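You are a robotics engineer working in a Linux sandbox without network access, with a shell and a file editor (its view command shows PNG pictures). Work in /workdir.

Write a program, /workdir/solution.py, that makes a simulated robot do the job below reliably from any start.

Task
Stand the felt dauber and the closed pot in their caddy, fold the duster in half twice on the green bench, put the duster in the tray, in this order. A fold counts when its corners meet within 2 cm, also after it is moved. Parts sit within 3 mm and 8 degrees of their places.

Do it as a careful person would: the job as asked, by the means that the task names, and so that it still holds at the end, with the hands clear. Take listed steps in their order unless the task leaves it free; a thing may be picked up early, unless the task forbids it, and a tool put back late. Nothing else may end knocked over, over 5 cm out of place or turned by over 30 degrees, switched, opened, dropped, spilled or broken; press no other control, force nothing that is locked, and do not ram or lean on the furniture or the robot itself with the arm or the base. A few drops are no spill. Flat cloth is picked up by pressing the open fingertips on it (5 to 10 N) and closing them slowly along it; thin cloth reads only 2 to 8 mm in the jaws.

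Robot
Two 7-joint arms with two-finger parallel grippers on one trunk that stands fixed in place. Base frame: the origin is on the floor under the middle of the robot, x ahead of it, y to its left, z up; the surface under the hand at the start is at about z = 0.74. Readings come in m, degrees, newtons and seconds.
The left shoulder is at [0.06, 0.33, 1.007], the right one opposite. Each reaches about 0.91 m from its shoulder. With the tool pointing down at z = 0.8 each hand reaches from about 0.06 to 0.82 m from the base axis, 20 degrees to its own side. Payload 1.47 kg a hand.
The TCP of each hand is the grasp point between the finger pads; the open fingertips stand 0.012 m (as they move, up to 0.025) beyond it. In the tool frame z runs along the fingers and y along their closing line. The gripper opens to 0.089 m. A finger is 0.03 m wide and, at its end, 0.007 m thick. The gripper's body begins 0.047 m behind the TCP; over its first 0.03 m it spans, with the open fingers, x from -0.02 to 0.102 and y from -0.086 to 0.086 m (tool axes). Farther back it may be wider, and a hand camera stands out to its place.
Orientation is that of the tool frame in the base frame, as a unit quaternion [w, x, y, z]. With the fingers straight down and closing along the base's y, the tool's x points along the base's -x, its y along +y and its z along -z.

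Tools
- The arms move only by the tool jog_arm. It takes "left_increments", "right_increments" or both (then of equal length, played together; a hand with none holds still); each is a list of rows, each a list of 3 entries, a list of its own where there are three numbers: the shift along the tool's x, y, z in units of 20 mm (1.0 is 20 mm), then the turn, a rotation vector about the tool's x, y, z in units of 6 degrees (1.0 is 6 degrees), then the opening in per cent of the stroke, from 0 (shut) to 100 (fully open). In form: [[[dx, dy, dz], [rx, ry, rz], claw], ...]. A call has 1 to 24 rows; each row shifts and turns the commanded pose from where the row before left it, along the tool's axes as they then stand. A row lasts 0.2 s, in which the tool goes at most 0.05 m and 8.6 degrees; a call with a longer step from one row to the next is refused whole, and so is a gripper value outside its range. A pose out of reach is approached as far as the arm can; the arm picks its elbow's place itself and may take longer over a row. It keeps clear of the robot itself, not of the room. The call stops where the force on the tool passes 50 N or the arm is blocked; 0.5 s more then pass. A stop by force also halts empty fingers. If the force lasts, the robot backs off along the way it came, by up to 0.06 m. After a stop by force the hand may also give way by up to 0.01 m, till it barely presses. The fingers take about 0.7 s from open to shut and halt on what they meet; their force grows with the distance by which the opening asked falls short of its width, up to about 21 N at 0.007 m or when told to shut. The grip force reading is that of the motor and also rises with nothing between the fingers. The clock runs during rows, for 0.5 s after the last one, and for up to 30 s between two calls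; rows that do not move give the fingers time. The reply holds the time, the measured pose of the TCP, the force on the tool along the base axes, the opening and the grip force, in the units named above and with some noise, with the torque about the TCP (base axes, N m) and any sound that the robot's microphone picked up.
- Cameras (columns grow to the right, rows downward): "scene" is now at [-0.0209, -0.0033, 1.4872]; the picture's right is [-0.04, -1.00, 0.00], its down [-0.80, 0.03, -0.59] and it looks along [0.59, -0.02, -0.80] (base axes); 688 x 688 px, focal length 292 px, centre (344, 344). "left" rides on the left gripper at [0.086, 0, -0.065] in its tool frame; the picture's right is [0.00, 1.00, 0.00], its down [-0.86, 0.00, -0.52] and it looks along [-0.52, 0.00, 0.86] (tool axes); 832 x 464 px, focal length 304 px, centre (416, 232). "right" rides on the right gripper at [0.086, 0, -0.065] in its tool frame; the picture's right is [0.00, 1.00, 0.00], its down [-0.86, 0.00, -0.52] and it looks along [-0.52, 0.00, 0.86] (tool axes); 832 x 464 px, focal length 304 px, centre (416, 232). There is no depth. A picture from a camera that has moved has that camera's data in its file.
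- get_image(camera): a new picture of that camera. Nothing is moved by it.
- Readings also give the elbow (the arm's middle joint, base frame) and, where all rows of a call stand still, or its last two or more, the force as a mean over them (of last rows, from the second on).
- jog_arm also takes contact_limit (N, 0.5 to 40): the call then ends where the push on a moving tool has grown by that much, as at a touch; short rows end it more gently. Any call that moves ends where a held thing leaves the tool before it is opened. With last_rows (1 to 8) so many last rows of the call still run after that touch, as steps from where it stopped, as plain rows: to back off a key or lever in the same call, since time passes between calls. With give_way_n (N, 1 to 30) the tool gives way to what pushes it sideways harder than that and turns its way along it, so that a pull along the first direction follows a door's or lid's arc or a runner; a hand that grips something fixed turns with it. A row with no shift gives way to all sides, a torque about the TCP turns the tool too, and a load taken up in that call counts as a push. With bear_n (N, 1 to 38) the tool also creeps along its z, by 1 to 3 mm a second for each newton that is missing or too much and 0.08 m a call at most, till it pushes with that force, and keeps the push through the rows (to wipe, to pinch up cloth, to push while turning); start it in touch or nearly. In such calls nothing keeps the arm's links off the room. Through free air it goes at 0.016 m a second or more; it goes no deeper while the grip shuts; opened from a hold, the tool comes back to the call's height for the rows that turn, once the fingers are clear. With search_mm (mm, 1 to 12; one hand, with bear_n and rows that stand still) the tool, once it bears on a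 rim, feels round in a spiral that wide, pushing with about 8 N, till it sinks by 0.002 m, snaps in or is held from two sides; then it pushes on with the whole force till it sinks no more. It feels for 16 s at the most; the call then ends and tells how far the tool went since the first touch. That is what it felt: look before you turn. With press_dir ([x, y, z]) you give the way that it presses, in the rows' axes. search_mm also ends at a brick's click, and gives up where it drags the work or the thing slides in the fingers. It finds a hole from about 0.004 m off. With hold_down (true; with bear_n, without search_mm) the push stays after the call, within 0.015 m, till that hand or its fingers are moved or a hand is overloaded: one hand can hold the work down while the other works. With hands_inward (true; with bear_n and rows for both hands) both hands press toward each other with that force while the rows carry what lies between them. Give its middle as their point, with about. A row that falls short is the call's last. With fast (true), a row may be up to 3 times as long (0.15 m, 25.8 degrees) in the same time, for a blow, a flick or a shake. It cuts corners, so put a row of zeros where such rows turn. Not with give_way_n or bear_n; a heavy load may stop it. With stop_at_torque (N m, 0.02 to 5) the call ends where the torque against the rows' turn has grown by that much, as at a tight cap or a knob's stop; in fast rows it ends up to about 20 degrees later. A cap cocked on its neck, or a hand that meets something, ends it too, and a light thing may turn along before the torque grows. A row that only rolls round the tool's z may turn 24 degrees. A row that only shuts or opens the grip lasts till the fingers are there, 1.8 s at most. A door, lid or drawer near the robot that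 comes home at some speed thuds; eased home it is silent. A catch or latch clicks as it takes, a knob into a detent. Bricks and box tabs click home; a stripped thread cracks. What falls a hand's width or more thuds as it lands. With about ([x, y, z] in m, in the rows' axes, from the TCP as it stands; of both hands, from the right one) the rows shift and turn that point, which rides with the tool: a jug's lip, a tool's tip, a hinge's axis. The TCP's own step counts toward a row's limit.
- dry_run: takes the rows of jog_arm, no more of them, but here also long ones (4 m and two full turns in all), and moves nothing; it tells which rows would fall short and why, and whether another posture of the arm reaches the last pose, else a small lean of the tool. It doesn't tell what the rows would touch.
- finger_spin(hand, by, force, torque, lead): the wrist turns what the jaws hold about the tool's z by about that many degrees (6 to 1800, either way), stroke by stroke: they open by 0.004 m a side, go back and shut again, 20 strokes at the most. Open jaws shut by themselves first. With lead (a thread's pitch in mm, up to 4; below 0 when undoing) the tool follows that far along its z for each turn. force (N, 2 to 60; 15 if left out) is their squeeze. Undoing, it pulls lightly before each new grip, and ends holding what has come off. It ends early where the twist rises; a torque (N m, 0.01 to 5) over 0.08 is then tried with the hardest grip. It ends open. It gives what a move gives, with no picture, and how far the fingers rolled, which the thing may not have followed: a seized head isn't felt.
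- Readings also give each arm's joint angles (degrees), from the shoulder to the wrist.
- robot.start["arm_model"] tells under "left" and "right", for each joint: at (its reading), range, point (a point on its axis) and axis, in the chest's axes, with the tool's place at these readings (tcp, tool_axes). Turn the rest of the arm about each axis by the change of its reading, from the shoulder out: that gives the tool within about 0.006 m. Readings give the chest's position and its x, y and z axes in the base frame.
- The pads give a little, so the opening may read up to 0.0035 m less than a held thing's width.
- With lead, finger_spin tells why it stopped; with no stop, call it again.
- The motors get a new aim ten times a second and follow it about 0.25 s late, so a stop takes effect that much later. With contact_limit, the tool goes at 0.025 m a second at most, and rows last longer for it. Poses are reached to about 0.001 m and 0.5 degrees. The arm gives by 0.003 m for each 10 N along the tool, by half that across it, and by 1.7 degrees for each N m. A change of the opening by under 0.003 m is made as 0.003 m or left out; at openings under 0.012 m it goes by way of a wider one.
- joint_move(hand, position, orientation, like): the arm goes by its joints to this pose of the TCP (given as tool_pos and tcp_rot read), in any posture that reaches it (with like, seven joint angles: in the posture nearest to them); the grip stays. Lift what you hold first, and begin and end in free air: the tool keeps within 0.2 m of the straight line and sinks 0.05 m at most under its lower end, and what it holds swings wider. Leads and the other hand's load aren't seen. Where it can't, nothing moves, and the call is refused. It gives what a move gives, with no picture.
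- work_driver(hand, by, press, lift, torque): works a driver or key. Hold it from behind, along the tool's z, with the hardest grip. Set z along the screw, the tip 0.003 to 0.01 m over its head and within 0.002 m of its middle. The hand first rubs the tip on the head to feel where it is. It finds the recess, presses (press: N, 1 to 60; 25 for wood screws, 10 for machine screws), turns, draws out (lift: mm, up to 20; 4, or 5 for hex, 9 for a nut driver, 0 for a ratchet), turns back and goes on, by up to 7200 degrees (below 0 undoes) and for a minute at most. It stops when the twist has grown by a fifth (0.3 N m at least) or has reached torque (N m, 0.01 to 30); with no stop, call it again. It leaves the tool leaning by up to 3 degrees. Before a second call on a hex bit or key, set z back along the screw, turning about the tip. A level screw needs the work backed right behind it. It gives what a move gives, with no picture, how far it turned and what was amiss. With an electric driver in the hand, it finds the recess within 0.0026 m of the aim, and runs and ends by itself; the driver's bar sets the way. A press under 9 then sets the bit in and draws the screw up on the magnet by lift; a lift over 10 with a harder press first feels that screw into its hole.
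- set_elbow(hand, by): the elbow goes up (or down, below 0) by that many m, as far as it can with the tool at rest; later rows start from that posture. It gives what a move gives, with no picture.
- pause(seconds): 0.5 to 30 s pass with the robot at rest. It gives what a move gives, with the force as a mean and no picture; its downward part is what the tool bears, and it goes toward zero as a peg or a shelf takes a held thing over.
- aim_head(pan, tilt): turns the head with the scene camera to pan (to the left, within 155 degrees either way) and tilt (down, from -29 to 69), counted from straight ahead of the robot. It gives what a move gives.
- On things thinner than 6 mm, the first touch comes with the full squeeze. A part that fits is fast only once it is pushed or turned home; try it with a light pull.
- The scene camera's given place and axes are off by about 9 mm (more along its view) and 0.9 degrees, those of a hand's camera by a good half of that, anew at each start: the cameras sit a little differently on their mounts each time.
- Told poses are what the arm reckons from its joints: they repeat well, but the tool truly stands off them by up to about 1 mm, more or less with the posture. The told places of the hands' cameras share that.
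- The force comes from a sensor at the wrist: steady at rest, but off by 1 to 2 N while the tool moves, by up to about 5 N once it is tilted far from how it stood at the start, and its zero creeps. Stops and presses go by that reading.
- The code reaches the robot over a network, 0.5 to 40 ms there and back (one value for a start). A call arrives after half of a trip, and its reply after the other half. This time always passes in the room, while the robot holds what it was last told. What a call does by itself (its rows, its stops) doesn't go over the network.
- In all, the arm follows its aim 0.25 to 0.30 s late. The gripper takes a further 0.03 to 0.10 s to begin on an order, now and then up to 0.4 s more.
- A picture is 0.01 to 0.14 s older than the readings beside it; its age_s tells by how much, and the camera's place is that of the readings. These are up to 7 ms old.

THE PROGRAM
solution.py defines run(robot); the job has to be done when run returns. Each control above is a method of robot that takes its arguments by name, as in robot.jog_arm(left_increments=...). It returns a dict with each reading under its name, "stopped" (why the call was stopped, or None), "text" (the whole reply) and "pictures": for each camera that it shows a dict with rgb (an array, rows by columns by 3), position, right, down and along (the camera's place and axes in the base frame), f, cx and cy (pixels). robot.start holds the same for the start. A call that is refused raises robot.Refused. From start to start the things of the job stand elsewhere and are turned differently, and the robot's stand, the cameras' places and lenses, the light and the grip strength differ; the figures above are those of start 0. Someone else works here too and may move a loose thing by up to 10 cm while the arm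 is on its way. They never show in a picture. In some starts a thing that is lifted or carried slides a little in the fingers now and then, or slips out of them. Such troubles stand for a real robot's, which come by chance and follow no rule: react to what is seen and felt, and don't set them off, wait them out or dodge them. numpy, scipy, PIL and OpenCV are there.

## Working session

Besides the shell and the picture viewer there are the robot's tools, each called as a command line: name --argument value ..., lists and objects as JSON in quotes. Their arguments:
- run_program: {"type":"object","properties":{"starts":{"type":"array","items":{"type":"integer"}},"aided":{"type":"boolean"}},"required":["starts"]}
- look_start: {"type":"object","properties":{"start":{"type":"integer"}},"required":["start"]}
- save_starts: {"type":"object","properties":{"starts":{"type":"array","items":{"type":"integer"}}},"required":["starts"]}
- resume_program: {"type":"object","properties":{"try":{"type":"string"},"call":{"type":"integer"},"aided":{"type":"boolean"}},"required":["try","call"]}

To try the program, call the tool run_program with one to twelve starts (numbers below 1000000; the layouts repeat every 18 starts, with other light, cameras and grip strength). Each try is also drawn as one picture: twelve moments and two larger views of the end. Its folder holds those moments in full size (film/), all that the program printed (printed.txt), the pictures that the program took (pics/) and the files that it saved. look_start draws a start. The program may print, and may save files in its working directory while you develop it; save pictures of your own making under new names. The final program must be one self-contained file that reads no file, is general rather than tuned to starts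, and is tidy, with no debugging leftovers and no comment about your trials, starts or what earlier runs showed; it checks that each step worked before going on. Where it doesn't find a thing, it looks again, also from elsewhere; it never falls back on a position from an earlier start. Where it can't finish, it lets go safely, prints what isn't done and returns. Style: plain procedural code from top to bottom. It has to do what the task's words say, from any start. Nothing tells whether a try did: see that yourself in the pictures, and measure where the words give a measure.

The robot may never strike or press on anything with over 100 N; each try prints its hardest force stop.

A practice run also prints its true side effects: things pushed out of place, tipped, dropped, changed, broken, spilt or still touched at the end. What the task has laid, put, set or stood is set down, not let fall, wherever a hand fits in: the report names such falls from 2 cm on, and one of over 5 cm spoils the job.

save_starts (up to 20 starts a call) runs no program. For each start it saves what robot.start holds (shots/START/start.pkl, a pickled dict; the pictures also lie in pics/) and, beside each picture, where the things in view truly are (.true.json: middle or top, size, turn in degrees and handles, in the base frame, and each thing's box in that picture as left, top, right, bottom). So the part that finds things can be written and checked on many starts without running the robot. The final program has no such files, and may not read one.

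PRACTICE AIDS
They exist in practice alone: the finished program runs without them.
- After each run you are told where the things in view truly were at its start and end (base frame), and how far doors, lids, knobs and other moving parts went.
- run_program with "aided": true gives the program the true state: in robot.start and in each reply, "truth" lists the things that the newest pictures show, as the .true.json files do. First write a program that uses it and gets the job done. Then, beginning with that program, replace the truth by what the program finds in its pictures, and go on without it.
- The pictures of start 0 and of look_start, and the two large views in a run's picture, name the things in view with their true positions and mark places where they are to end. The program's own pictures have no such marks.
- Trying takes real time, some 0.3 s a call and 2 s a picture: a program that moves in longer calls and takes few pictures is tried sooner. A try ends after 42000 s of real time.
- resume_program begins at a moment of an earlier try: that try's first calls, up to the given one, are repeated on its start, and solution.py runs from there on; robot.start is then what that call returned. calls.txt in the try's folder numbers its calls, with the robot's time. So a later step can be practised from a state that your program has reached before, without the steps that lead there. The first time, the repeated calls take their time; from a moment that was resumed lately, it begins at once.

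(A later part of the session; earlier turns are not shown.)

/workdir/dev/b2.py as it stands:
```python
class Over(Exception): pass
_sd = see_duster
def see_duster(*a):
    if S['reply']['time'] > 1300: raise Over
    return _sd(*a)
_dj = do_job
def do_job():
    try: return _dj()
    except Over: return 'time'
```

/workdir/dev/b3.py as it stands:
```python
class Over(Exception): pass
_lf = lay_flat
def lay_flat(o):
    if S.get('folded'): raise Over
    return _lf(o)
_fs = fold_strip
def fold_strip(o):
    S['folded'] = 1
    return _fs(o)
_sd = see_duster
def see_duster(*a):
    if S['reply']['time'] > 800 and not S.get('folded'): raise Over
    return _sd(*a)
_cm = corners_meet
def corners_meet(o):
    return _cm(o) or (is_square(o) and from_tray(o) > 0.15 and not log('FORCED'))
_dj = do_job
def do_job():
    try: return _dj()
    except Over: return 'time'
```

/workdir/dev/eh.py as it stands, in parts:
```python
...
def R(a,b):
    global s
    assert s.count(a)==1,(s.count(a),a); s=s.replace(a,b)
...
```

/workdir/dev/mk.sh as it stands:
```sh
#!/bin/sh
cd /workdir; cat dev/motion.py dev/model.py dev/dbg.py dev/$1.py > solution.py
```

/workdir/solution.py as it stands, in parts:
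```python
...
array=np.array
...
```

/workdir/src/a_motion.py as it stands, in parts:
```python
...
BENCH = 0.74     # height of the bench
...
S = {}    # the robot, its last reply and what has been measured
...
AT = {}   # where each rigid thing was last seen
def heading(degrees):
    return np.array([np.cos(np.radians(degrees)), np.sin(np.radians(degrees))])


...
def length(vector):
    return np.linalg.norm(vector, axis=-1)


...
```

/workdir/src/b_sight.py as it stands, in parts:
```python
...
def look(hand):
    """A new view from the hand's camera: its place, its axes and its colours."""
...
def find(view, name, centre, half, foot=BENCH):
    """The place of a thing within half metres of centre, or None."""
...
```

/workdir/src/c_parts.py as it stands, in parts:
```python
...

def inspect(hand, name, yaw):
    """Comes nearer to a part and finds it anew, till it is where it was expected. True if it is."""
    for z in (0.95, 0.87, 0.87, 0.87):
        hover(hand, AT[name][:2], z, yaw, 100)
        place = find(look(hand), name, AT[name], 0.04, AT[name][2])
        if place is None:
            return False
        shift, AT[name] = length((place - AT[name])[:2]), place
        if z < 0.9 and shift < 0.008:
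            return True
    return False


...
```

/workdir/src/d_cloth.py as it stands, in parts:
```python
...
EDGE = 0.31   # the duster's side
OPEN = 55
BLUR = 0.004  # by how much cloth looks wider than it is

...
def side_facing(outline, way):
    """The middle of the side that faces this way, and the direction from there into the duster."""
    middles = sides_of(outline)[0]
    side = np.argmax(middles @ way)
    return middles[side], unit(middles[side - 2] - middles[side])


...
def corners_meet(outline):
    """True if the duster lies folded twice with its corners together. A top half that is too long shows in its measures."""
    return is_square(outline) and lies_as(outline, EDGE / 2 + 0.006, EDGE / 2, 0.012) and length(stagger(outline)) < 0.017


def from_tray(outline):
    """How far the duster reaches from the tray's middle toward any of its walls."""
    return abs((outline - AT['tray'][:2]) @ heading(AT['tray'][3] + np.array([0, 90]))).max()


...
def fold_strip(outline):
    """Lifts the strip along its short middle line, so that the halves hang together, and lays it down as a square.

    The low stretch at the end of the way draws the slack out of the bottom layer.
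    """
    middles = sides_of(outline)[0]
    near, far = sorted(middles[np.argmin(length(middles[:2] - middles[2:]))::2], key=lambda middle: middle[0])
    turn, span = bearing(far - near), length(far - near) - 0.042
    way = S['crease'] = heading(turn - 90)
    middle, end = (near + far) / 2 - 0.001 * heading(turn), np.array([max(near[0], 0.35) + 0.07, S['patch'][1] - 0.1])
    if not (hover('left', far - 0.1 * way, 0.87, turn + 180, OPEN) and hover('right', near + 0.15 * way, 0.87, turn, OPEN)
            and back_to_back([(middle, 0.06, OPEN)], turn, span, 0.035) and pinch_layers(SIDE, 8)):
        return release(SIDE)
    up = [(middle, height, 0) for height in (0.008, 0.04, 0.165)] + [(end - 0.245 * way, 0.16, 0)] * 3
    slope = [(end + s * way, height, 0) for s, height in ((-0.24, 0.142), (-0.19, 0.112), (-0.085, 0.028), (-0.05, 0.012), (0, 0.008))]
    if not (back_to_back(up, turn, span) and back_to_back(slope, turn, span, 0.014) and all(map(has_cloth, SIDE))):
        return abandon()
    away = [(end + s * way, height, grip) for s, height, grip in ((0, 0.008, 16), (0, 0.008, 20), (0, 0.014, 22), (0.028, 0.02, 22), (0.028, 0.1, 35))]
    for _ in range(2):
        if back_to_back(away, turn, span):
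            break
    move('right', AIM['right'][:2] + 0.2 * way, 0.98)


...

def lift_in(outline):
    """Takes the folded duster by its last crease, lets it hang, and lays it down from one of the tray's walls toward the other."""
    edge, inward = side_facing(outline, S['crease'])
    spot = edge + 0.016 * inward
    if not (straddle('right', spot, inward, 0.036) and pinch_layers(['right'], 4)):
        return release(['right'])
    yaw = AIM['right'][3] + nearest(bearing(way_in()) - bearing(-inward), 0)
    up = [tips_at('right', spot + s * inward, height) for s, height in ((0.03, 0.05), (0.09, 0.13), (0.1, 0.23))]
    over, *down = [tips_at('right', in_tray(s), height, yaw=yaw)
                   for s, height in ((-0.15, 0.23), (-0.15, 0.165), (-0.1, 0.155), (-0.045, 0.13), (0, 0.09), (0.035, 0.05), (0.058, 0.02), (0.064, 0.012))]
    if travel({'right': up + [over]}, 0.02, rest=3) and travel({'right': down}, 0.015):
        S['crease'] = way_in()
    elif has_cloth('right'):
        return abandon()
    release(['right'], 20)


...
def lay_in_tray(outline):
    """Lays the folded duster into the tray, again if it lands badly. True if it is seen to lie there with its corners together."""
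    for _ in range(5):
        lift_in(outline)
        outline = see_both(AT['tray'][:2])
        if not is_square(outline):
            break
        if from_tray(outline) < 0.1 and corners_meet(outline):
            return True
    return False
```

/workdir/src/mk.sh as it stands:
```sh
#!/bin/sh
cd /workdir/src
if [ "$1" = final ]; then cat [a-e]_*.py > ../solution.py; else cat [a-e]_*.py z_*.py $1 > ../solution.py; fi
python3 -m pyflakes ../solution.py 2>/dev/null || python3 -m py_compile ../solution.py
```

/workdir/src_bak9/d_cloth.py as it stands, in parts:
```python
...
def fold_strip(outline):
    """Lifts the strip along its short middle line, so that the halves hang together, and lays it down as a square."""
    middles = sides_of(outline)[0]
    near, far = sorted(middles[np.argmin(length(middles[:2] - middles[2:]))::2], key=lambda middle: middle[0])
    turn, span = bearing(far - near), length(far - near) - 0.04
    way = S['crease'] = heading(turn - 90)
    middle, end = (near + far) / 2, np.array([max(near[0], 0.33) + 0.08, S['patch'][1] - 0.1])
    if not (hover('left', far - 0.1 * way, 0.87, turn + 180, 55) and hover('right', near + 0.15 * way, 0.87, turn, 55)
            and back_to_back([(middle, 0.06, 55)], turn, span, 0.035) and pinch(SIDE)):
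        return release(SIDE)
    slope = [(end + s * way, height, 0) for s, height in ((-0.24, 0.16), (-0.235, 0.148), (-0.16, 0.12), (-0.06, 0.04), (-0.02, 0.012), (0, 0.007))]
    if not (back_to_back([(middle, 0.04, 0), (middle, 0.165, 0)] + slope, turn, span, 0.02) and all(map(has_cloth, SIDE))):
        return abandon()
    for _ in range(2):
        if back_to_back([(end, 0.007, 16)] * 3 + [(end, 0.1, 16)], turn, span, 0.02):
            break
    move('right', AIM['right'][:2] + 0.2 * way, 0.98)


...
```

```bash
cd /workdir/src; cat b_sight.py z_dev.py; cat ../dev/b2.py ../dev/b3.py ../dev/x59.py ../dev/rs.sh ../dev/sm.sh ../dev/eh.py
```

```text
# ---------------------------------------------------------------- seeing

FOCAL, CENTRE = 303.6, np.array([415.5, 231.5])
CAMERA_AT = np.array([0.086, 0, -0.0645])
CAMERA_AXES = Rot.from_euler('y', -31.13, degrees=True).as_matrix() @ np.array([[0., -1, 0], [1, 0, 0], [0, 0, 1]])
# Edges of an open finger in the tool frame (mm): from, to, samples, side that is brighter.
FINGER_EDGES = [((16.25, -51.25, 9), (16.25, -51.25, -3), 8, -1), ((8.4, -58.1, -8), (8.4, -58.1, -23), 12, -1),
                ((15.57, -51, 10.29), (15.57, -48, 10.29), 5, 1), ((11, -44.4, 10.75), (-8, -44.4, 10.75), 10, 1),
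                ((-14.28, -44.4, 5), (-14.28, -44.4, -21), 16, 1)]
# Colours as log(red / green), log(blue / green), log(green), less those of the green bench; and their spread.
CLAY = (0.60, -0.21, -0.15), (0.13, 0.13, 0.45)
WAX = (0.30, -0.38, 0.40), (0.10, 0.15, 0.35)
PALE = (0.24, -0.09, 0.45), (0.08, 0.10, 0.35)
WALNUT = (0.37, -0.03, -0.40), (0.10, 0.10, 0.35)
BEECH = (0.37, -0.19, 0.30), (0.09, 0.10, 0.40)
GREEN = (0, 0, 0), (0.08, 0.10, 0.80)


def turned(profile):
    """Points on a turned part with this profile (height, radius in mm)."""
    a = np.linspace(0, 2 * np.pi, 48, endpoint=False)
    return np.vstack([np.c_[r * np.cos(a), r * np.sin(a), 0 * a + h] for h, r in profile]) / 1000


def block(length, breadth, height):
    """Points along the edges of a block that stands on the origin."""
    t = np.linspace(-0.46, 0.46, 20)
    edges = [np.c_[t, 0 * t + s] for s in (-0.5, 0.5)] + [np.c_[0 * t + s, t] for s in (-0.5, 0.5)]
    return np.vstack([np.c_[edge * [length, breadth], 0 * t + h] for edge in edges for h in (0, height)])


DAUBER = turned([(0, 10.5), (2, 12), (12.5, 12), (48, 10), (51, 8.5), (54, 5)])
# For each thing: its shape, its colour, its size across and the turn after which it looks the same.
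THINGS = {'dauber': (DAUBER, PALE, 0.024, 0),
          'lying dauber': (DAUBER[:, [2, 1, 0]] + [-0.027, 0, 0.011], PALE, 0.024, 360),
          'pot': (turned([(0, 23.5), (1, 24.5), (37, 24.5), (38, 23.7)]), CLAY, 0.049, 0),
          'lid': (turned([(0, 28), (12, 28), (15, 24), (30, 9)]), CLAY, 0.056, 0),
          'caddy': (block(0.135, 0.068, 0.016), WALNUT, 0.07, 180),
          'tray': (block(0.21, 0.21, 0.03), BEECH, 0.19, 90)}
# Where the foot of each part belongs, in the caddy's axes.
SEATS = {'dauber': (0.043, 0, 0.004), 'pot': (-0.0276, 0, 0.004), 'lid': (-0.0276, 0, 0.034)}
HOLE = 0.012  # depth of the caddy's holes


def sample(image, uv):
    uv = np.asarray(uv, np.float32)
    flat = uv.reshape(-1, uv.shape[-2], 2)
    return cv2.remap(image, flat, None, cv2.INTER_LINEAR, borderMode=cv2.BORDER_REPLICATE).reshape(uv.shape[:-1] + image.shape[2:])


def project(view, points):
    q = (points - view['at']) @ view['axes']
    return q[..., :2] / np.maximum(q[..., 2:], 1e-3) * FOCAL + CENTRE


def step_along(image, uv, normals, reach):
    """Where the image rises most steeply along each normal, and by how much."""
    s = np.arange(-reach, reach + 0.01, 0.25)
    line = uv[:, None] + normals[:, None] * s[:, None]
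    rise = sample(image, line + 0.75 * normals[:, None]) - sample(image, line - 0.75 * normals[:, None])
    i, k = np.arange(len(uv)), np.clip(rise.argmax(1), 1, len(s) - 2)
    a, b, c = rise[i, k - 1], rise[i, k], rise[i, k + 1]
    return uv + normals * (s[k] + np.clip((a - c) / np.minimum(a - 2 * b + c, -1e-9) / 8, -0.25, 0.25))[:, None], b


def mounted(mount):
    return {'at': CAMERA_AT + mount[:3], 'axes': Rot.from_rotvec(mount[3:]).as_matrix() @ CAMERA_AXES}


def find_mount(rgb):
    """How a hand camera truly sits on its gripper, from where it sees the open fingers."""
    lines = [(np.linspace(a, b, n) * [1, s, 1] / 1000, s * side) for s in (1, -1) for a, b, n, side in FINGER_EDGES]
    points = np.vstack([line for line, _ in lines])
    ahead = np.vstack([line + side * (line[1] - line[0]) / 4 for line, side in lines])

    def edges(mount):
        uv = project(mounted(mount), points)
        along = project(mounted(mount), ahead) - uv
        return uv, along[:, ::-1] * [1, -1] / np.linalg.norm(along, axis=1, keepdims=True)

    grey = cv2.GaussianBlur(rgb.astype(np.float32).mean(2), (0, 0), 0.8)
    soft = np.log(cv2.GaussianBlur(grey, (0, 0), 1.2) + 10)
    shifts = np.stack(np.meshgrid(*[np.arange(-0.016, 0.0161, 0.001)] * 3), -1).reshape(-1, 3)
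    normals, scores = edges(np.zeros(6))[1], []
    for part in np.array_split(shifts, 4):
        uv = project(mounted(np.zeros(6)), points - part[:, None])
        scores.extend(np.clip(sample(soft, uv + 2.5 * normals) - sample(soft, uv - 2.5 * normals), -0.3, 0.3).mean(1))
    mount = np.r_[shifts[np.argmax(scores)], 0, 0, 0]
    for reach in (5, 3, 2):
        uv, normals = edges(mount)
        seen, rise = step_along(grey, uv, normals, reach)
        miss = lambda m: np.r_[np.clip(rise / 8, 0, 1) * ((project(mounted(m), points) - seen) * normals).sum(1), 49 * m[3:]]
        mount = least_squares(miss, mount, loss='cauchy', f_scale=0.4, x_scale=[0.001] * 3 + [0.003] * 3).x
    return mount


def colours(rgb):
    log = np.log(cv2.GaussianBlur(rgb.astype(np.float32), (0, 0), 1.0) + 4)
    return np.dstack([log[..., 0] - log[..., 1], log[..., 2] - log[..., 1], log[..., 1]])


def like(colour, kind):
    return np.exp(-0.5 * (((colour - np.float32(kind[0])) / np.float32(kind[1])) ** 2).sum(-1))


def bench_colour(rgb):
    """The commonest colour among the least red ones."""
    pixels = colours(rgb)[::4, ::4].reshape(-1, 3)
    colour = np.median(pixels[pixels[:, 0] < np.percentile(pixels[:, 0], 10)], 0)
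    for _ in range(3):
        colour = np.median(pixels[like(pixels - colour, GREEN) > 0.5], 0)
    return colour


def look(hand):
    """A new view from the hand's camera: its place, its axes and its colours."""
    picture = S['robot'].get_image(camera=hand)['pictures'][hand]
    tool = np.array([picture['right'], picture['down'], picture['along']]).T @ CAMERA_AXES.T
    camera = mounted(S[hand + ' mount'])
    return {'at': pos(hand) + tool @ camera['at'], 'axes': tool @ camera['axes'],
            'colour': colours(picture['rgb']) - S[hand + ' green']}


def chart(view, image, centre, half, z, cell):
    """An image of the view, redrawn as a map of the plane at height z; and the places of the map's cells."""
    steps = np.arange(-half, half, cell)
    grid = np.stack(np.meshgrid(centre[0] + steps, centre[1] + steps, [z], indexing='ij'), -1)[:, :, 0]
    return cv2.remap(image, project(view, grid).astype(np.float32), None, cv2.INTER_LINEAR), grid


def placed(points, place):
    """A place is [x, y, z of the foot, turn]."""
    c, s = heading(place[3])
    return points @ np.array([[c, s, 0], [-s, c, 0], [0, 0, 1]]) + place[:3]


def outline(view, name, place):
    """The points of a thing that lie on its outline in the view, their pixels and their outward normals."""
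    points = THINGS[name][0].copy()
    if abs(place[2] - BENCH - SEATS['pot'][2]) < 0.001:
        points[:, 2] = np.maximum(points[:, 2], HOLE)
    uv = project(view, placed(points, place))
    hull = cv2.convexHull(uv.astype(np.float32))[:, 0].astype(float)
    normals = (np.roll(hull, -1, 0) - hull)[:, ::-1] * [1, -1]
    normals /= np.linalg.norm(normals, axis=1, keepdims=True) + 1e-9
    beyond = uv @ normals.T - (hull * normals).sum(1)
    on = beyond.max(1) > -0.25
    return points[on], uv[on], normals[beyond[on].argmax(1)]


def pixels_per_mm(view, place):
    return FOCAL / 1000 / max((place[:3] - view['at']) @ view['axes'][:, 2], 0.03)


def match(view, name, place):
    """How well the view shows that thing at that place, from below 0 to about 1."""
    _, uv, normals = outline(view, name, place)
    gap = 1.5 + 1.5 * pixels_per_mm(view, place)
    inside, outside = (like(sample(view['colour'], uv + s * gap * normals), THINGS[name][1]) ** 0.25 for s in (-1, 1))
    seen = (np.abs(uv - CENTRE) < CENTRE).all(1)
    score = np.mean(seen * np.minimum(inside, 2 * (inside - outside)).clip(-0.5))
    if name in ('pot', 'lid'):
        top = placed(turned([(33 if name == 'pot' else 18, 11)]), place)
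        colour = sample(view['colour'], project(view, top))
        wax = np.mean(like(colour, WAX) > like(colour, CLAY))
        score *= np.clip(3 * wax if name == 'pot' else 1 - 3 * wax, 0.2, 1)
    return score


def fit(view, name, place):
    """Moves the place till the thing's outline lies on the edges of the picture."""
    free = [0, 1, 3] if THINGS[name][3] else [0, 1]
    place, scale = np.array(place, float), pixels_per_mm(view, np.array(place))
    cool = view['colour'] @ np.float32([-1, 0, -0.5 if 'dauber' in name else 0])
    for reach in (3 + 7 * scale, 2 + 3 * scale, 2.5):
        points, uv, normals = outline(view, name, place)
        seen, rise = step_along(cool, uv, normals, reach)
        weight = np.clip(rise / 0.06, 0, 1) * (np.abs(uv - CENTRE) < CENTRE - 3).all(1)

        def miss(x):
            trial = place.copy()
            trial[free] += x[:-1]
            return np.r_[weight * (((project(view, placed(points, trial)) - seen) * normals).sum(1) + x[-1]), 2 * x[-1], 0.01 * x[:-1]]

        place[free] += least_squares(miss, np.zeros(len(free) + 1), loss='soft_l1', f_scale=0.5, x_scale=[0.001, 0.001, 1, 1][:len(free) + 1]).x[:-1]
    return place


def orient_caddy(view, place):
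    """Of the caddy's two ways round, the one that puts its small hole on a dark spot, or the one known already."""
    if 'caddy' in AT:
        return np.r_[place[:3], nearest(place[3], AT['caddy'][3], 180)]
    rings = np.array([turned([(16, radius)]) + [SEATS['dauber'][0], 0, 0] for radius in (9, 17)])
    ways = [place, place + [0, 0, 0, 180]]
    return max(ways, key=lambda way: np.diff(sample(view['colour'], project(view, placed(rings, way)))[..., 2].mean(1))[0])


def find(view, name, centre, half, foot=BENCH):
    """The place of a thing within half metres of centre, or None."""
    points, colour, size, period = THINGS[name]
    likeness = like(view['colour'], colour) ** 0.5
    if name == 'pot':
        likeness = np.maximum(likeness, like(view['colour'], WAX) ** 0.5)
    likeness, grid = chart(view, likeness, centre, half + size, foot + points[:, 2].max() / 2, 0.002)
    blob = cv2.GaussianBlur(likeness, (0, 0), size / 0.006) - 0.7 * cv2.GaussianBlur(likeness, (0, 0), size / 0.0025)
    peaks = np.argwhere((blob == cv2.dilate(blob, np.ones((9, 9)))) & (blob > 0.03) & (np.abs(grid[..., :2] - centre[:2]) < half + size / 2).all(-1))
    best = (0.5, None)
    for spot in [grid[i, j] for i, j in sorted(peaks, key=lambda p: -blob[tuple(p)])[:5]] + [centre]:
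        shifts = np.arange(-3, 4) * size / 10 if period else [0]
        trials = [np.r_[spot[:2] + [dx, dy], foot, turn] for turn in range(0, max(period, 1), 15) for dx in shifts for dy in shifts]
        place = fit(view, name, fit(view, name, max(trials, key=lambda t: match(view, name, t))))
        best = max(best, (match(view, name, place), place), key=lambda b: b[0])
    return orient_caddy(view, best[1]) if name == 'caddy' and best[1] is not None else best[1]


def find_bench(view):
    """The green bench's near edge (x) and left edge (y)."""
    green, grid = chart(view, (like(view['colour'], GREEN) > 0.2).astype(np.uint8), (0.5, 0), 0.7, BENCH, 0.002)
    green = cv2.morphologyEx(green, cv2.MORPH_OPEN, np.ones((5, 5), np.uint8))
    _, labels, stats, _ = cv2.connectedComponentsWithStats(green)
    bench = labels == 1 + stats[1:, cv2.CC_STAT_AREA].argmax()
    near = np.where(bench, grid[..., 0], 9).min(0)
    left = np.where(bench, grid[..., 1], -9).max(1)
    return np.array([np.percentile(near[near < 9], 30) + 0.008, np.percentile(left[left > -9], 70) - 0.011])


# ================= development hooks
import functools, builtins, traceback, time
LOG = open('log.txt', 'w')
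def log(*a): builtins.print('t%.0f' % S['reply']['time'] if 'reply' in S else '', *a, file=LOG, flush=True)
TN = {'dauber': 'felt dauber', 'lying dauber': 'felt dauber', 'pot': 'turned pot', 'lid': 'turned lid'}
TRUE = {}
def _upd(r):
    t = r.get('truth')
    if isinstance(t, dict): t = t.get('things', t)
    for x in t or []: TRUE[x['name']] = x
def mm(v): return '(' + ' '.join('%.0f' % (1000 * x) for x in v) + ')'
def tpos(name):
    t = TRUE.get(TN.get(name, name))
    return None if t is None else np.array((t.get('centre') or t['top'])[:2])
def tstate(name):
    t = TRUE.get(TN.get(name, name))
    return '' if t is None or 'foot_top_z' not in t else '%s foot %.1f tilt %s' % (mm(t['centre'][:2]), t['foot_top_z'][0] * 1000, t['tilt'])
def gaps():
    t = TRUE.get('duster')
    if t is None: return ''
    C = np.array(t['own_corners']); d = lambda i, j: np.linalg.norm(C[i] - C[j]) * 1000
    g = sorted([d(0, 1), d(2, 3), d(0, 3), d(1, 2), d(0, 2), d(1, 3)])
    return 'gap %s top %.0f ' % ('%.0f' % g[-1] if g[-1] < 100 else '%.0f,%.0f' % tuple(g[:2]), t['top_z'] * 1000 - 740) + ''.join(mm(c - [0, 0, 0.74]) for c in C)
class Spy:
    def __init__(self, r): self.r = r; self.start = r.start; self.Refused = r.Refused; _upd(r.start)
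    def __getattr__(self, k):
        f = getattr(self.r, k)
        def g(**kw):
            try: r = f(**kw)
            except self.Refused as e: log('  REFUSED', k, str(e)[:150]); raise
            _upd(r)
            if kw.get('bear_n') == 10 and len(kw.get('left_increments') or kw['right_increments']) == 10: S['wlog'] = min(r['left_grip_width'], r['right_grip_width'])
            if k == 'get_image': S['pic'] = r['pictures'][kw['camera']]
            if r.get('stopped') and 'as much as was asked' not in r['stopped']: log('  STOP', k, r['stopped'][:160])
            if 'out of reach' in r.get('text', ''): log('  SHORT', [l[-90:] for l in r['text'].split('\n') if 'out of reach' in l][:1], {h: AIM[h].round(2).tolist() for h in SIDE if h + '_increments' in kw})
            if 'search_mm' in kw: log('  SEARCH from', [mm(pos(h)) for h in SIDE if h + '_increments' in kw])
            return r
        return g
def hook(name, after):
    if name not in globals(): return
    f = globals()[name]
    @functools.wraps(f)
    def g(*a, **k):
        r = f(*a, **k)
        try: after(r, *a, **k)
        except Exception: log('hook', name, traceback.format_exc()[-300:])
        return r
    globals()[name] = g
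def _find(r, view, name, *a, **k):
    t = tpos(name)
    log(' find', name, None if r is None else '%s %.0f sc%.2f err%s' % (mm(r[:2]), r[3], match(view, name, r), mm(r[:2] - t) if t is not None else ''), tstate(name) if r is None or (t is not None and length(r[:2] - t) > 0.004) else '')
hook('find', _find)
hook('swing', lambda r, h, p: r or log('  NOSWING', h, p.round(2).tolist()))
for _n in ('pick', 'carry', 'insert', 'seated'):
    hook(_n, lambda r, h, name, *a, _n=_n: log(_n, h, name, r, mm(pos(h)), 'w%.1f' % (width(h) * 1000), 'F', np.round(S['reply'][h + '_force']).tolist(), tstate(name)))
hook('stow', lambda r, name: log('STOW', name, r))
hook('find_bench', lambda r, v: log('bench', mm(r), mm(np.array(TRUE['green bench']['top'][:2]) + [-0.34, 0.64]) if 'green bench' in TRUE else ''))
import pickle
def load(hand): return np.array([S['reply'][hand + '_force'], S['reply'][hand + '_torque']])
DBG = []; DATA = []
def tile(im, tag):
    cv2.putText(im, str(tag), (4, 16), 0, 0.5, (255, 255, 255), 1)
    DBG.append(im)
    r = DBG + [np.zeros_like(im)] * (-len(DBG) % 6)
    cv2.imwrite('dbg.jpg', np.vstack([np.hstack(r[k:k + 6]) for k in range(0, len(r), 6)]))
def _trace(r, view, centre, z):
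    if r is None: return log(' trace None')
    c = (r.min(0) + r.max(0)) / 2; half = 0.2 if np.ptp(r, axis=0).max() > 0.22 else 0.125; cell = half / 150
    im = np.ascontiguousarray(chart(view, S['pic']['rgb'], c, half, z, cell)[0][:300, :300][::-1, ::-1, ::-1])
    px = lambda p: tuple(int(round(v)) for v in (299 - (p[:2] - c + half) / cell)[::-1])
    t = TRUE.get('duster')
    for k, q in enumerate(np.array(t['own_corners']) if t else []):
        cv2.circle(im, px(q), 2, (255, 0, 0), 1); cv2.putText(im, str(k), px(q), 0, 0.45, (255, 60, 60), 1)
    S.setdefault('in vain', []); S.setdefault('hem', np.zeros(2)); e = best_edge(r)
    if e: cv2.line(im, px(r[e[0][0]]), px(r[e[1][0]]), (0, 0, 255), 1)
    m, stray = sides_of(r)
    txt = 'A%.2f %.0fx%.0f s%.0f' % (area(r) / EDGE ** 2, *(1000 * np.sort(length(m[:2] - m[2:]))), 1000 * stray)
    tile(im, 't%.0f ' % S['reply']['time'] + txt); log('T', txt, gaps() if area(r) < 0.06 and stray < 0.04 else '')
    DATA.append(dict(view={k: view[k] for k in ('at', 'axes')}, rgb=S['pic']['rgb'], outline=r, truth=t, time=S['reply']['time'], green={h: S[h + ' green'] for h in SIDE}, AT=dict(AT), corner=S['corner'], AIM=dict(AIM), S={k: v for k, v in S.items() if k not in ('robot', 'reply', 'pic', 'view')}))
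    pickle.dump(DATA, open('data.pkl', 'wb'))
hook('trace_duster', _trace)
def state(): return ' | '.join('%s w%.1f' % (mm(pos(h)), width(h) * 1000) for h in SIDE)
hook('pinch_edge', lambda r, h, *a: log(' pinch_edge', bool(r), 'd%.0f w%.1f>%.1f' % (1000 * a[2], 1000 * S.get('wlog', 0), 1000 * width(h)), gaps().split(' top')[0]))
hook('pinch', lambda r, hands, *a: log(' pinch', r, [round(1000 * width(h), 1) for h in hands]))
for _n in ('lift_pair', 'hover_pair', 'straddle', 'abandon', 'drape'):
    hook(_n, lambda r, *a, _n=_n, **k: r or log(' ' + _n, r, state()))
def mark(tag): log('   ', tag, gaps().split('top')[-1])
hook('stretch', lambda r: log('  span', r and round(r * 1000), [round(width(h) * 1000, 1) for h in SIDE]))
for _n in ('spread', 'tug', 'shake_out', 'fold_sheet', 'fold_strip', 'comb', 'centre_up', 'lift_in', 'lay_in_tray', 'do_job'):
    hook(_n, lambda r, *a, _n=_n, **k: log(_n.upper(), '' if r is None else r, gaps().split(' top')[0] if _n in ('comb',) else k.get('over') and 'OVER' or ''))
CL = []
def _stag(r, o):
    log('STAG %.0f' % (1000 * length(r)), mm([-r @ -left_of(S['crease']), -r @ S['crease']]), gaps().split(' top')[0])
    hand = 'left' if AIM['left'][2] < AIM['right'][2] else 'right'
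    CL.append(dict(hand=hand, view=S['lastview'], rgb=S['pic']['rgb'], outline=o, truth=TRUE.get('duster'), crease=S['crease'], green={h: S[h + ' green'] for h in SIDE}, AT=dict(AT), old=r, time=S['reply']['time']))
    pickle.dump(CL, open('close.pkl', 'wb'))
hook('stagger', _stag)
hook('look', lambda r, h: S.update(lastview={k: r[k] for k in ('at', 'axes')}))
hook('mark_out', lambda r: log('patch', mm(S['patch']), mm(S['corner'])))
_run = run
def run(robot):
    try: _run(Spy(robot))
    except Exception: log(traceback.format_exc()); raise
hook('gather', lambda r, hands, f: S.setdefault('G', []).append(','.join('%s%.1f' % (h[0], 1000 * width(h)) for h in hands)))
_pl = pinch_layers
def pinch_layers(hands, f):
    S['G'] = []; r = _pl(hands, f); log('LAYERS', '>'.join(S['G']), '=', *['%.1f' % (1000 * width(h)) for h in hands]); return r
_sd = see_duster
def see_duster(*a):
    if S['reply']['time'] > 1300: raise Over
    return _sd(*a)
_dj = do_job
def do_job():
    try: return _dj()
    except Over: return 'time'
_lf = lay_flat
def lay_flat(o):
    if S.get('folded'): raise Over
    return _lf(o)
_fs = fold_strip
def fold_strip(o):
    S['folded'] = 1
    return _fs(o)
_sd = see_duster
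def see_duster(*a):
    if S['reply']['time'] > 800 and not S.get('folded'): raise Over
    return _sd(*a)
_cm = corners_meet
def corners_meet(o):
    return _cm(o) or (is_square(o) and from_tray(o) > 0.15 and not log('FORCED'))
_dj = do_job
def do_job():
    try: return _dj()
    except Over: return 'time'
globals().update(V)
def cs(): return np.array(TRUE['duster']['own_corners'])*1000
def sq(): B=cs(); return gaps().split(' top')[0]+' '+''.join('(%d %d)'%tuple(np.round((B[i]-B.mean(0))[:2])) for i in S['order'])
def hg(): B=cs(); return ''.join('(%d %d)'%(B[i,0]-B[:,0].mean(),B[i,2]-740) for i in S['order'])+' w %.1f %.1f'%(1000*width('left'),1000*width('right'))
_bb=back_to_back
def back_to_back(steps,*a):
    r=_bb(steps,*a)
    if steps[-1][1]==0.16: log(' g2',hg()); snap('left','hang')
    if steps[-1][1]==0.008: log(' g3',sq())
    return r
hook('gather', lambda r,hands,f: zoom(list(hands)[0],list(hands)[0]))
def experiment():
    o=see_duster(S['patch']); A=cs(); L=sorted(np.argsort(A[:,1])[2:],key=lambda i:A[i,2]); R=sorted(np.argsort(A[:,1])[:2],key=lambda i:A[i,2]); S['order']=[R[1],R[0],L[0],L[1]]
    fold_strip(o); o=see_duster(S['patch']+[-0.06,-0.04],0.97); log(' g4',sq())
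    if is_square(o): lift_in(o); o=see_both(AT['tray'][:2]); log(' g9',sq(),'from %.0f'%(1000*from_tray(o)),mm([(o.mean(0)-AT['tray'][:2])@way_in()]))
#!/bin/sh
# rs.sh RUN K experiment 'assignments'
cd /workdir/dev; (echo "$4"; cat xs.py $3) > xx.py; python3 resume.py $1 $2 xx.py
cd /workdir/runs; for d in $1_*; do echo -n "== ${d#*start} "; grep -E "STAG|^t[0-9]* [A-Z_]{4,}|Error| pinch |  STOP|SHORT|REFUSED" $d/log.txt | grep -v STOW | awk '/ pinch /{p=$0; sub(/.*pinch /,"",p); next} /FOLD_STRIP|LIFT_IN/{print $0 p; next} /STOP|SHORT/{next} {print}' | sed -E 's/^t([0-9]+) FOLD_SHEET/|\1 F1/; s/^t([0-9]+) DO_JOB/END\1/; s/^t[0-9]+ +//; s/SPREAD +OVER/O/; s/SPREAD/S/; s/FOLD_STRIP */F2/; s/True \[/[/; s/SHAKE_OUT/SH/; s/ gap /g/; s/STAG /E/; s/LIFT_IN */IN/; s/LAY_IN_TRAY/LAY/' | tr '\n' ' ' | tr -s ' '; echo; done
import re
s=open('d_cloth.py').read()
def R(a,b):
    global s
    assert s.count(a)==1,(s.count(a),a); s=s.replace(a,b)
def FN(name,new):
    global s
    m=re.search(r'^def %s\(.*?(?=^(def |# ---)|\Z)'%name,s,re.S|re.M); s=s[:m.start()]+(new.strip('\n')+'\n\n\n' if new else '')+s[m.end():]
```

```bash
cd /workdir/runs; ls -d *_start* | wc -l; grep -l "STOW" */log.txt | wc -l; grep -E "^t[0-9]+ carry .* False" */log.txt | sed 's/log.txt//' | cut -c1-150 | awk '{k=$1; sub(/^[0-9]+_/,"",k); if(!(k in s)){s[k]=1; print}}' | head -40; grep -E "STOW .* False" */log.txt | head; nproc
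```

```text
283
142
032_start18/:t129 carry right pot False (499 -238 809) w16.8 F [0.0, 0.0, -0.0] (499 -238) foot 744.0 tilt 0
032_start19/:t43 carry right pot False (322 -115 809) w0.0 F [-0.0, -0.0, 0.0] (312 -87) foot 740.0 tilt 0
032_start25/:t129 carry right pot False (300 -49 809) w9.6 F [-1.0, 1.0, -0.0] (275 -15) foot 740.0 tilt 0
063_start40/:t55 carry right pot False (510 -145 809) w0.0 F [-0.0, 0.0, 0.0] (505 -113) foot 740.0 tilt 0
071_start56/:t53 carry right pot False (450 -113 805) w0.0 F [-0.0, 0.0, 0.0] (460 -54) foot 740.0 tilt 0
073_start83/:t30 carry right dauber False (332 -184 815) w0.0 F [0.0, 0.0, -0.0] (334 -216) foot 732.0 tilt 124
087_start98/:t81 carry right pot False (559 -297 809) w0.0 F [-0.0, 0.0, -0.0] (569 -246) foot 735.0 tilt 25
101_start108/:t54 carry right pot False (496 -186 805) w0.0 F [1.0, 0.0, 0.0] (516 -106) foot 740.0 tilt 0
118_start127/:t54 carry right pot False (365 -173 805) w0.0 F [-0.0, 0.0, -0.0] (350 -141) foot 740.0 tilt 0
118_start132/:t49 carry right pot False (403 -163 844) w0.0 F [0.0, 0.0, -0.0] (387 -176) foot 740.0 tilt 0
147_start181/:t51 carry right pot False (356 -163 806) w0.0 F [-0.0, 0.0, -0.0] (337 -111) foot 740.0 tilt 0
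149_start187/:t41 carry left dauber False (337 -17 815) w0.0 F [-0.0, -0.0, 0.0] (323 -44) foot 756.0 tilt 0
032_start18/log.txt:t272 STOW pot False
032_start18/log.txt:t599 STOW lid False
032_start19/log.txt:t232 STOW pot False
032_start19/log.txt:t550 STOW lid False
032_start25/log.txt:t119 STOW dauber False
032_start26/log.txt:t253 STOW pot False
032_start26/log.txt:t578 STOW lid False
032_start27/log.txt:t266 STOW pot False
032_start27/log.txt:t553 STOW lid False
032_start29/log.txt:t114 STOW dauber False
2
```

```bash
cd /workdir/src; cat ../dev/eh.py - > e.py <<'EOF'
R("OPEN = 55\n","")
s=s.replace("turn + 180, OPEN)","turn + 180, 55)").replace("turn, OPEN)","turn, 55)").replace("0.06, OPEN)","0.06, 55)")
R("""        if from_tray(outline) < 0.1 and corners_meet(outline):
            return True
""","""        if from_tray(outline) < 0.1 and corners_meet(outline):
            return True
        if not room_at_crease(outline):
            break
""")
R("def lift_in(outline):",'''def room_at_crease(outline):
    """True if a finger fits between the last crease and the tray's wall."""
    return not 0.086 < from_tray(side_facing(outline, S['crease'])[0]) < 0.135


def lift_in(outline):''')
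open('d_cloth.py','w').write(s)
s=open('c_parts.py').read()
R("def inspect(hand, name, yaw):",'''def footing(name):
    """The height of what a part stands on that is not in its seat."""
    if name == 'lid' and length((AT['lid'] - AT['pot'])[:2]) < 0.025:
        return AT['pot'][2] + 0.03
    offset = (AT[name] - AT['caddy'])[:2] @ heading(AT['caddy'][3] + np.array([0, 90]))
    return BENCH + 0.016 * (abs(offset) < [0.0675, 0.034]).all()


def inspect(hand, name, yaw):''')
R("find(look(hand), name, AT[name], 0.04, AT[name][2])","find(look(hand), name, AT[name], 0.04, footing(name))")
open('c_parts.py','w').write(s)
EOF
python3 e.py; rm e.py; grep -n OPEN d_cloth.py; sh mk.sh ../dev/b3.py
```

```text
30:    yellow = cv2.morphologyEx(yellow.astype(np.uint8), cv2.MORPH_OPEN, np.ones((3, 3), np.uint8))
```

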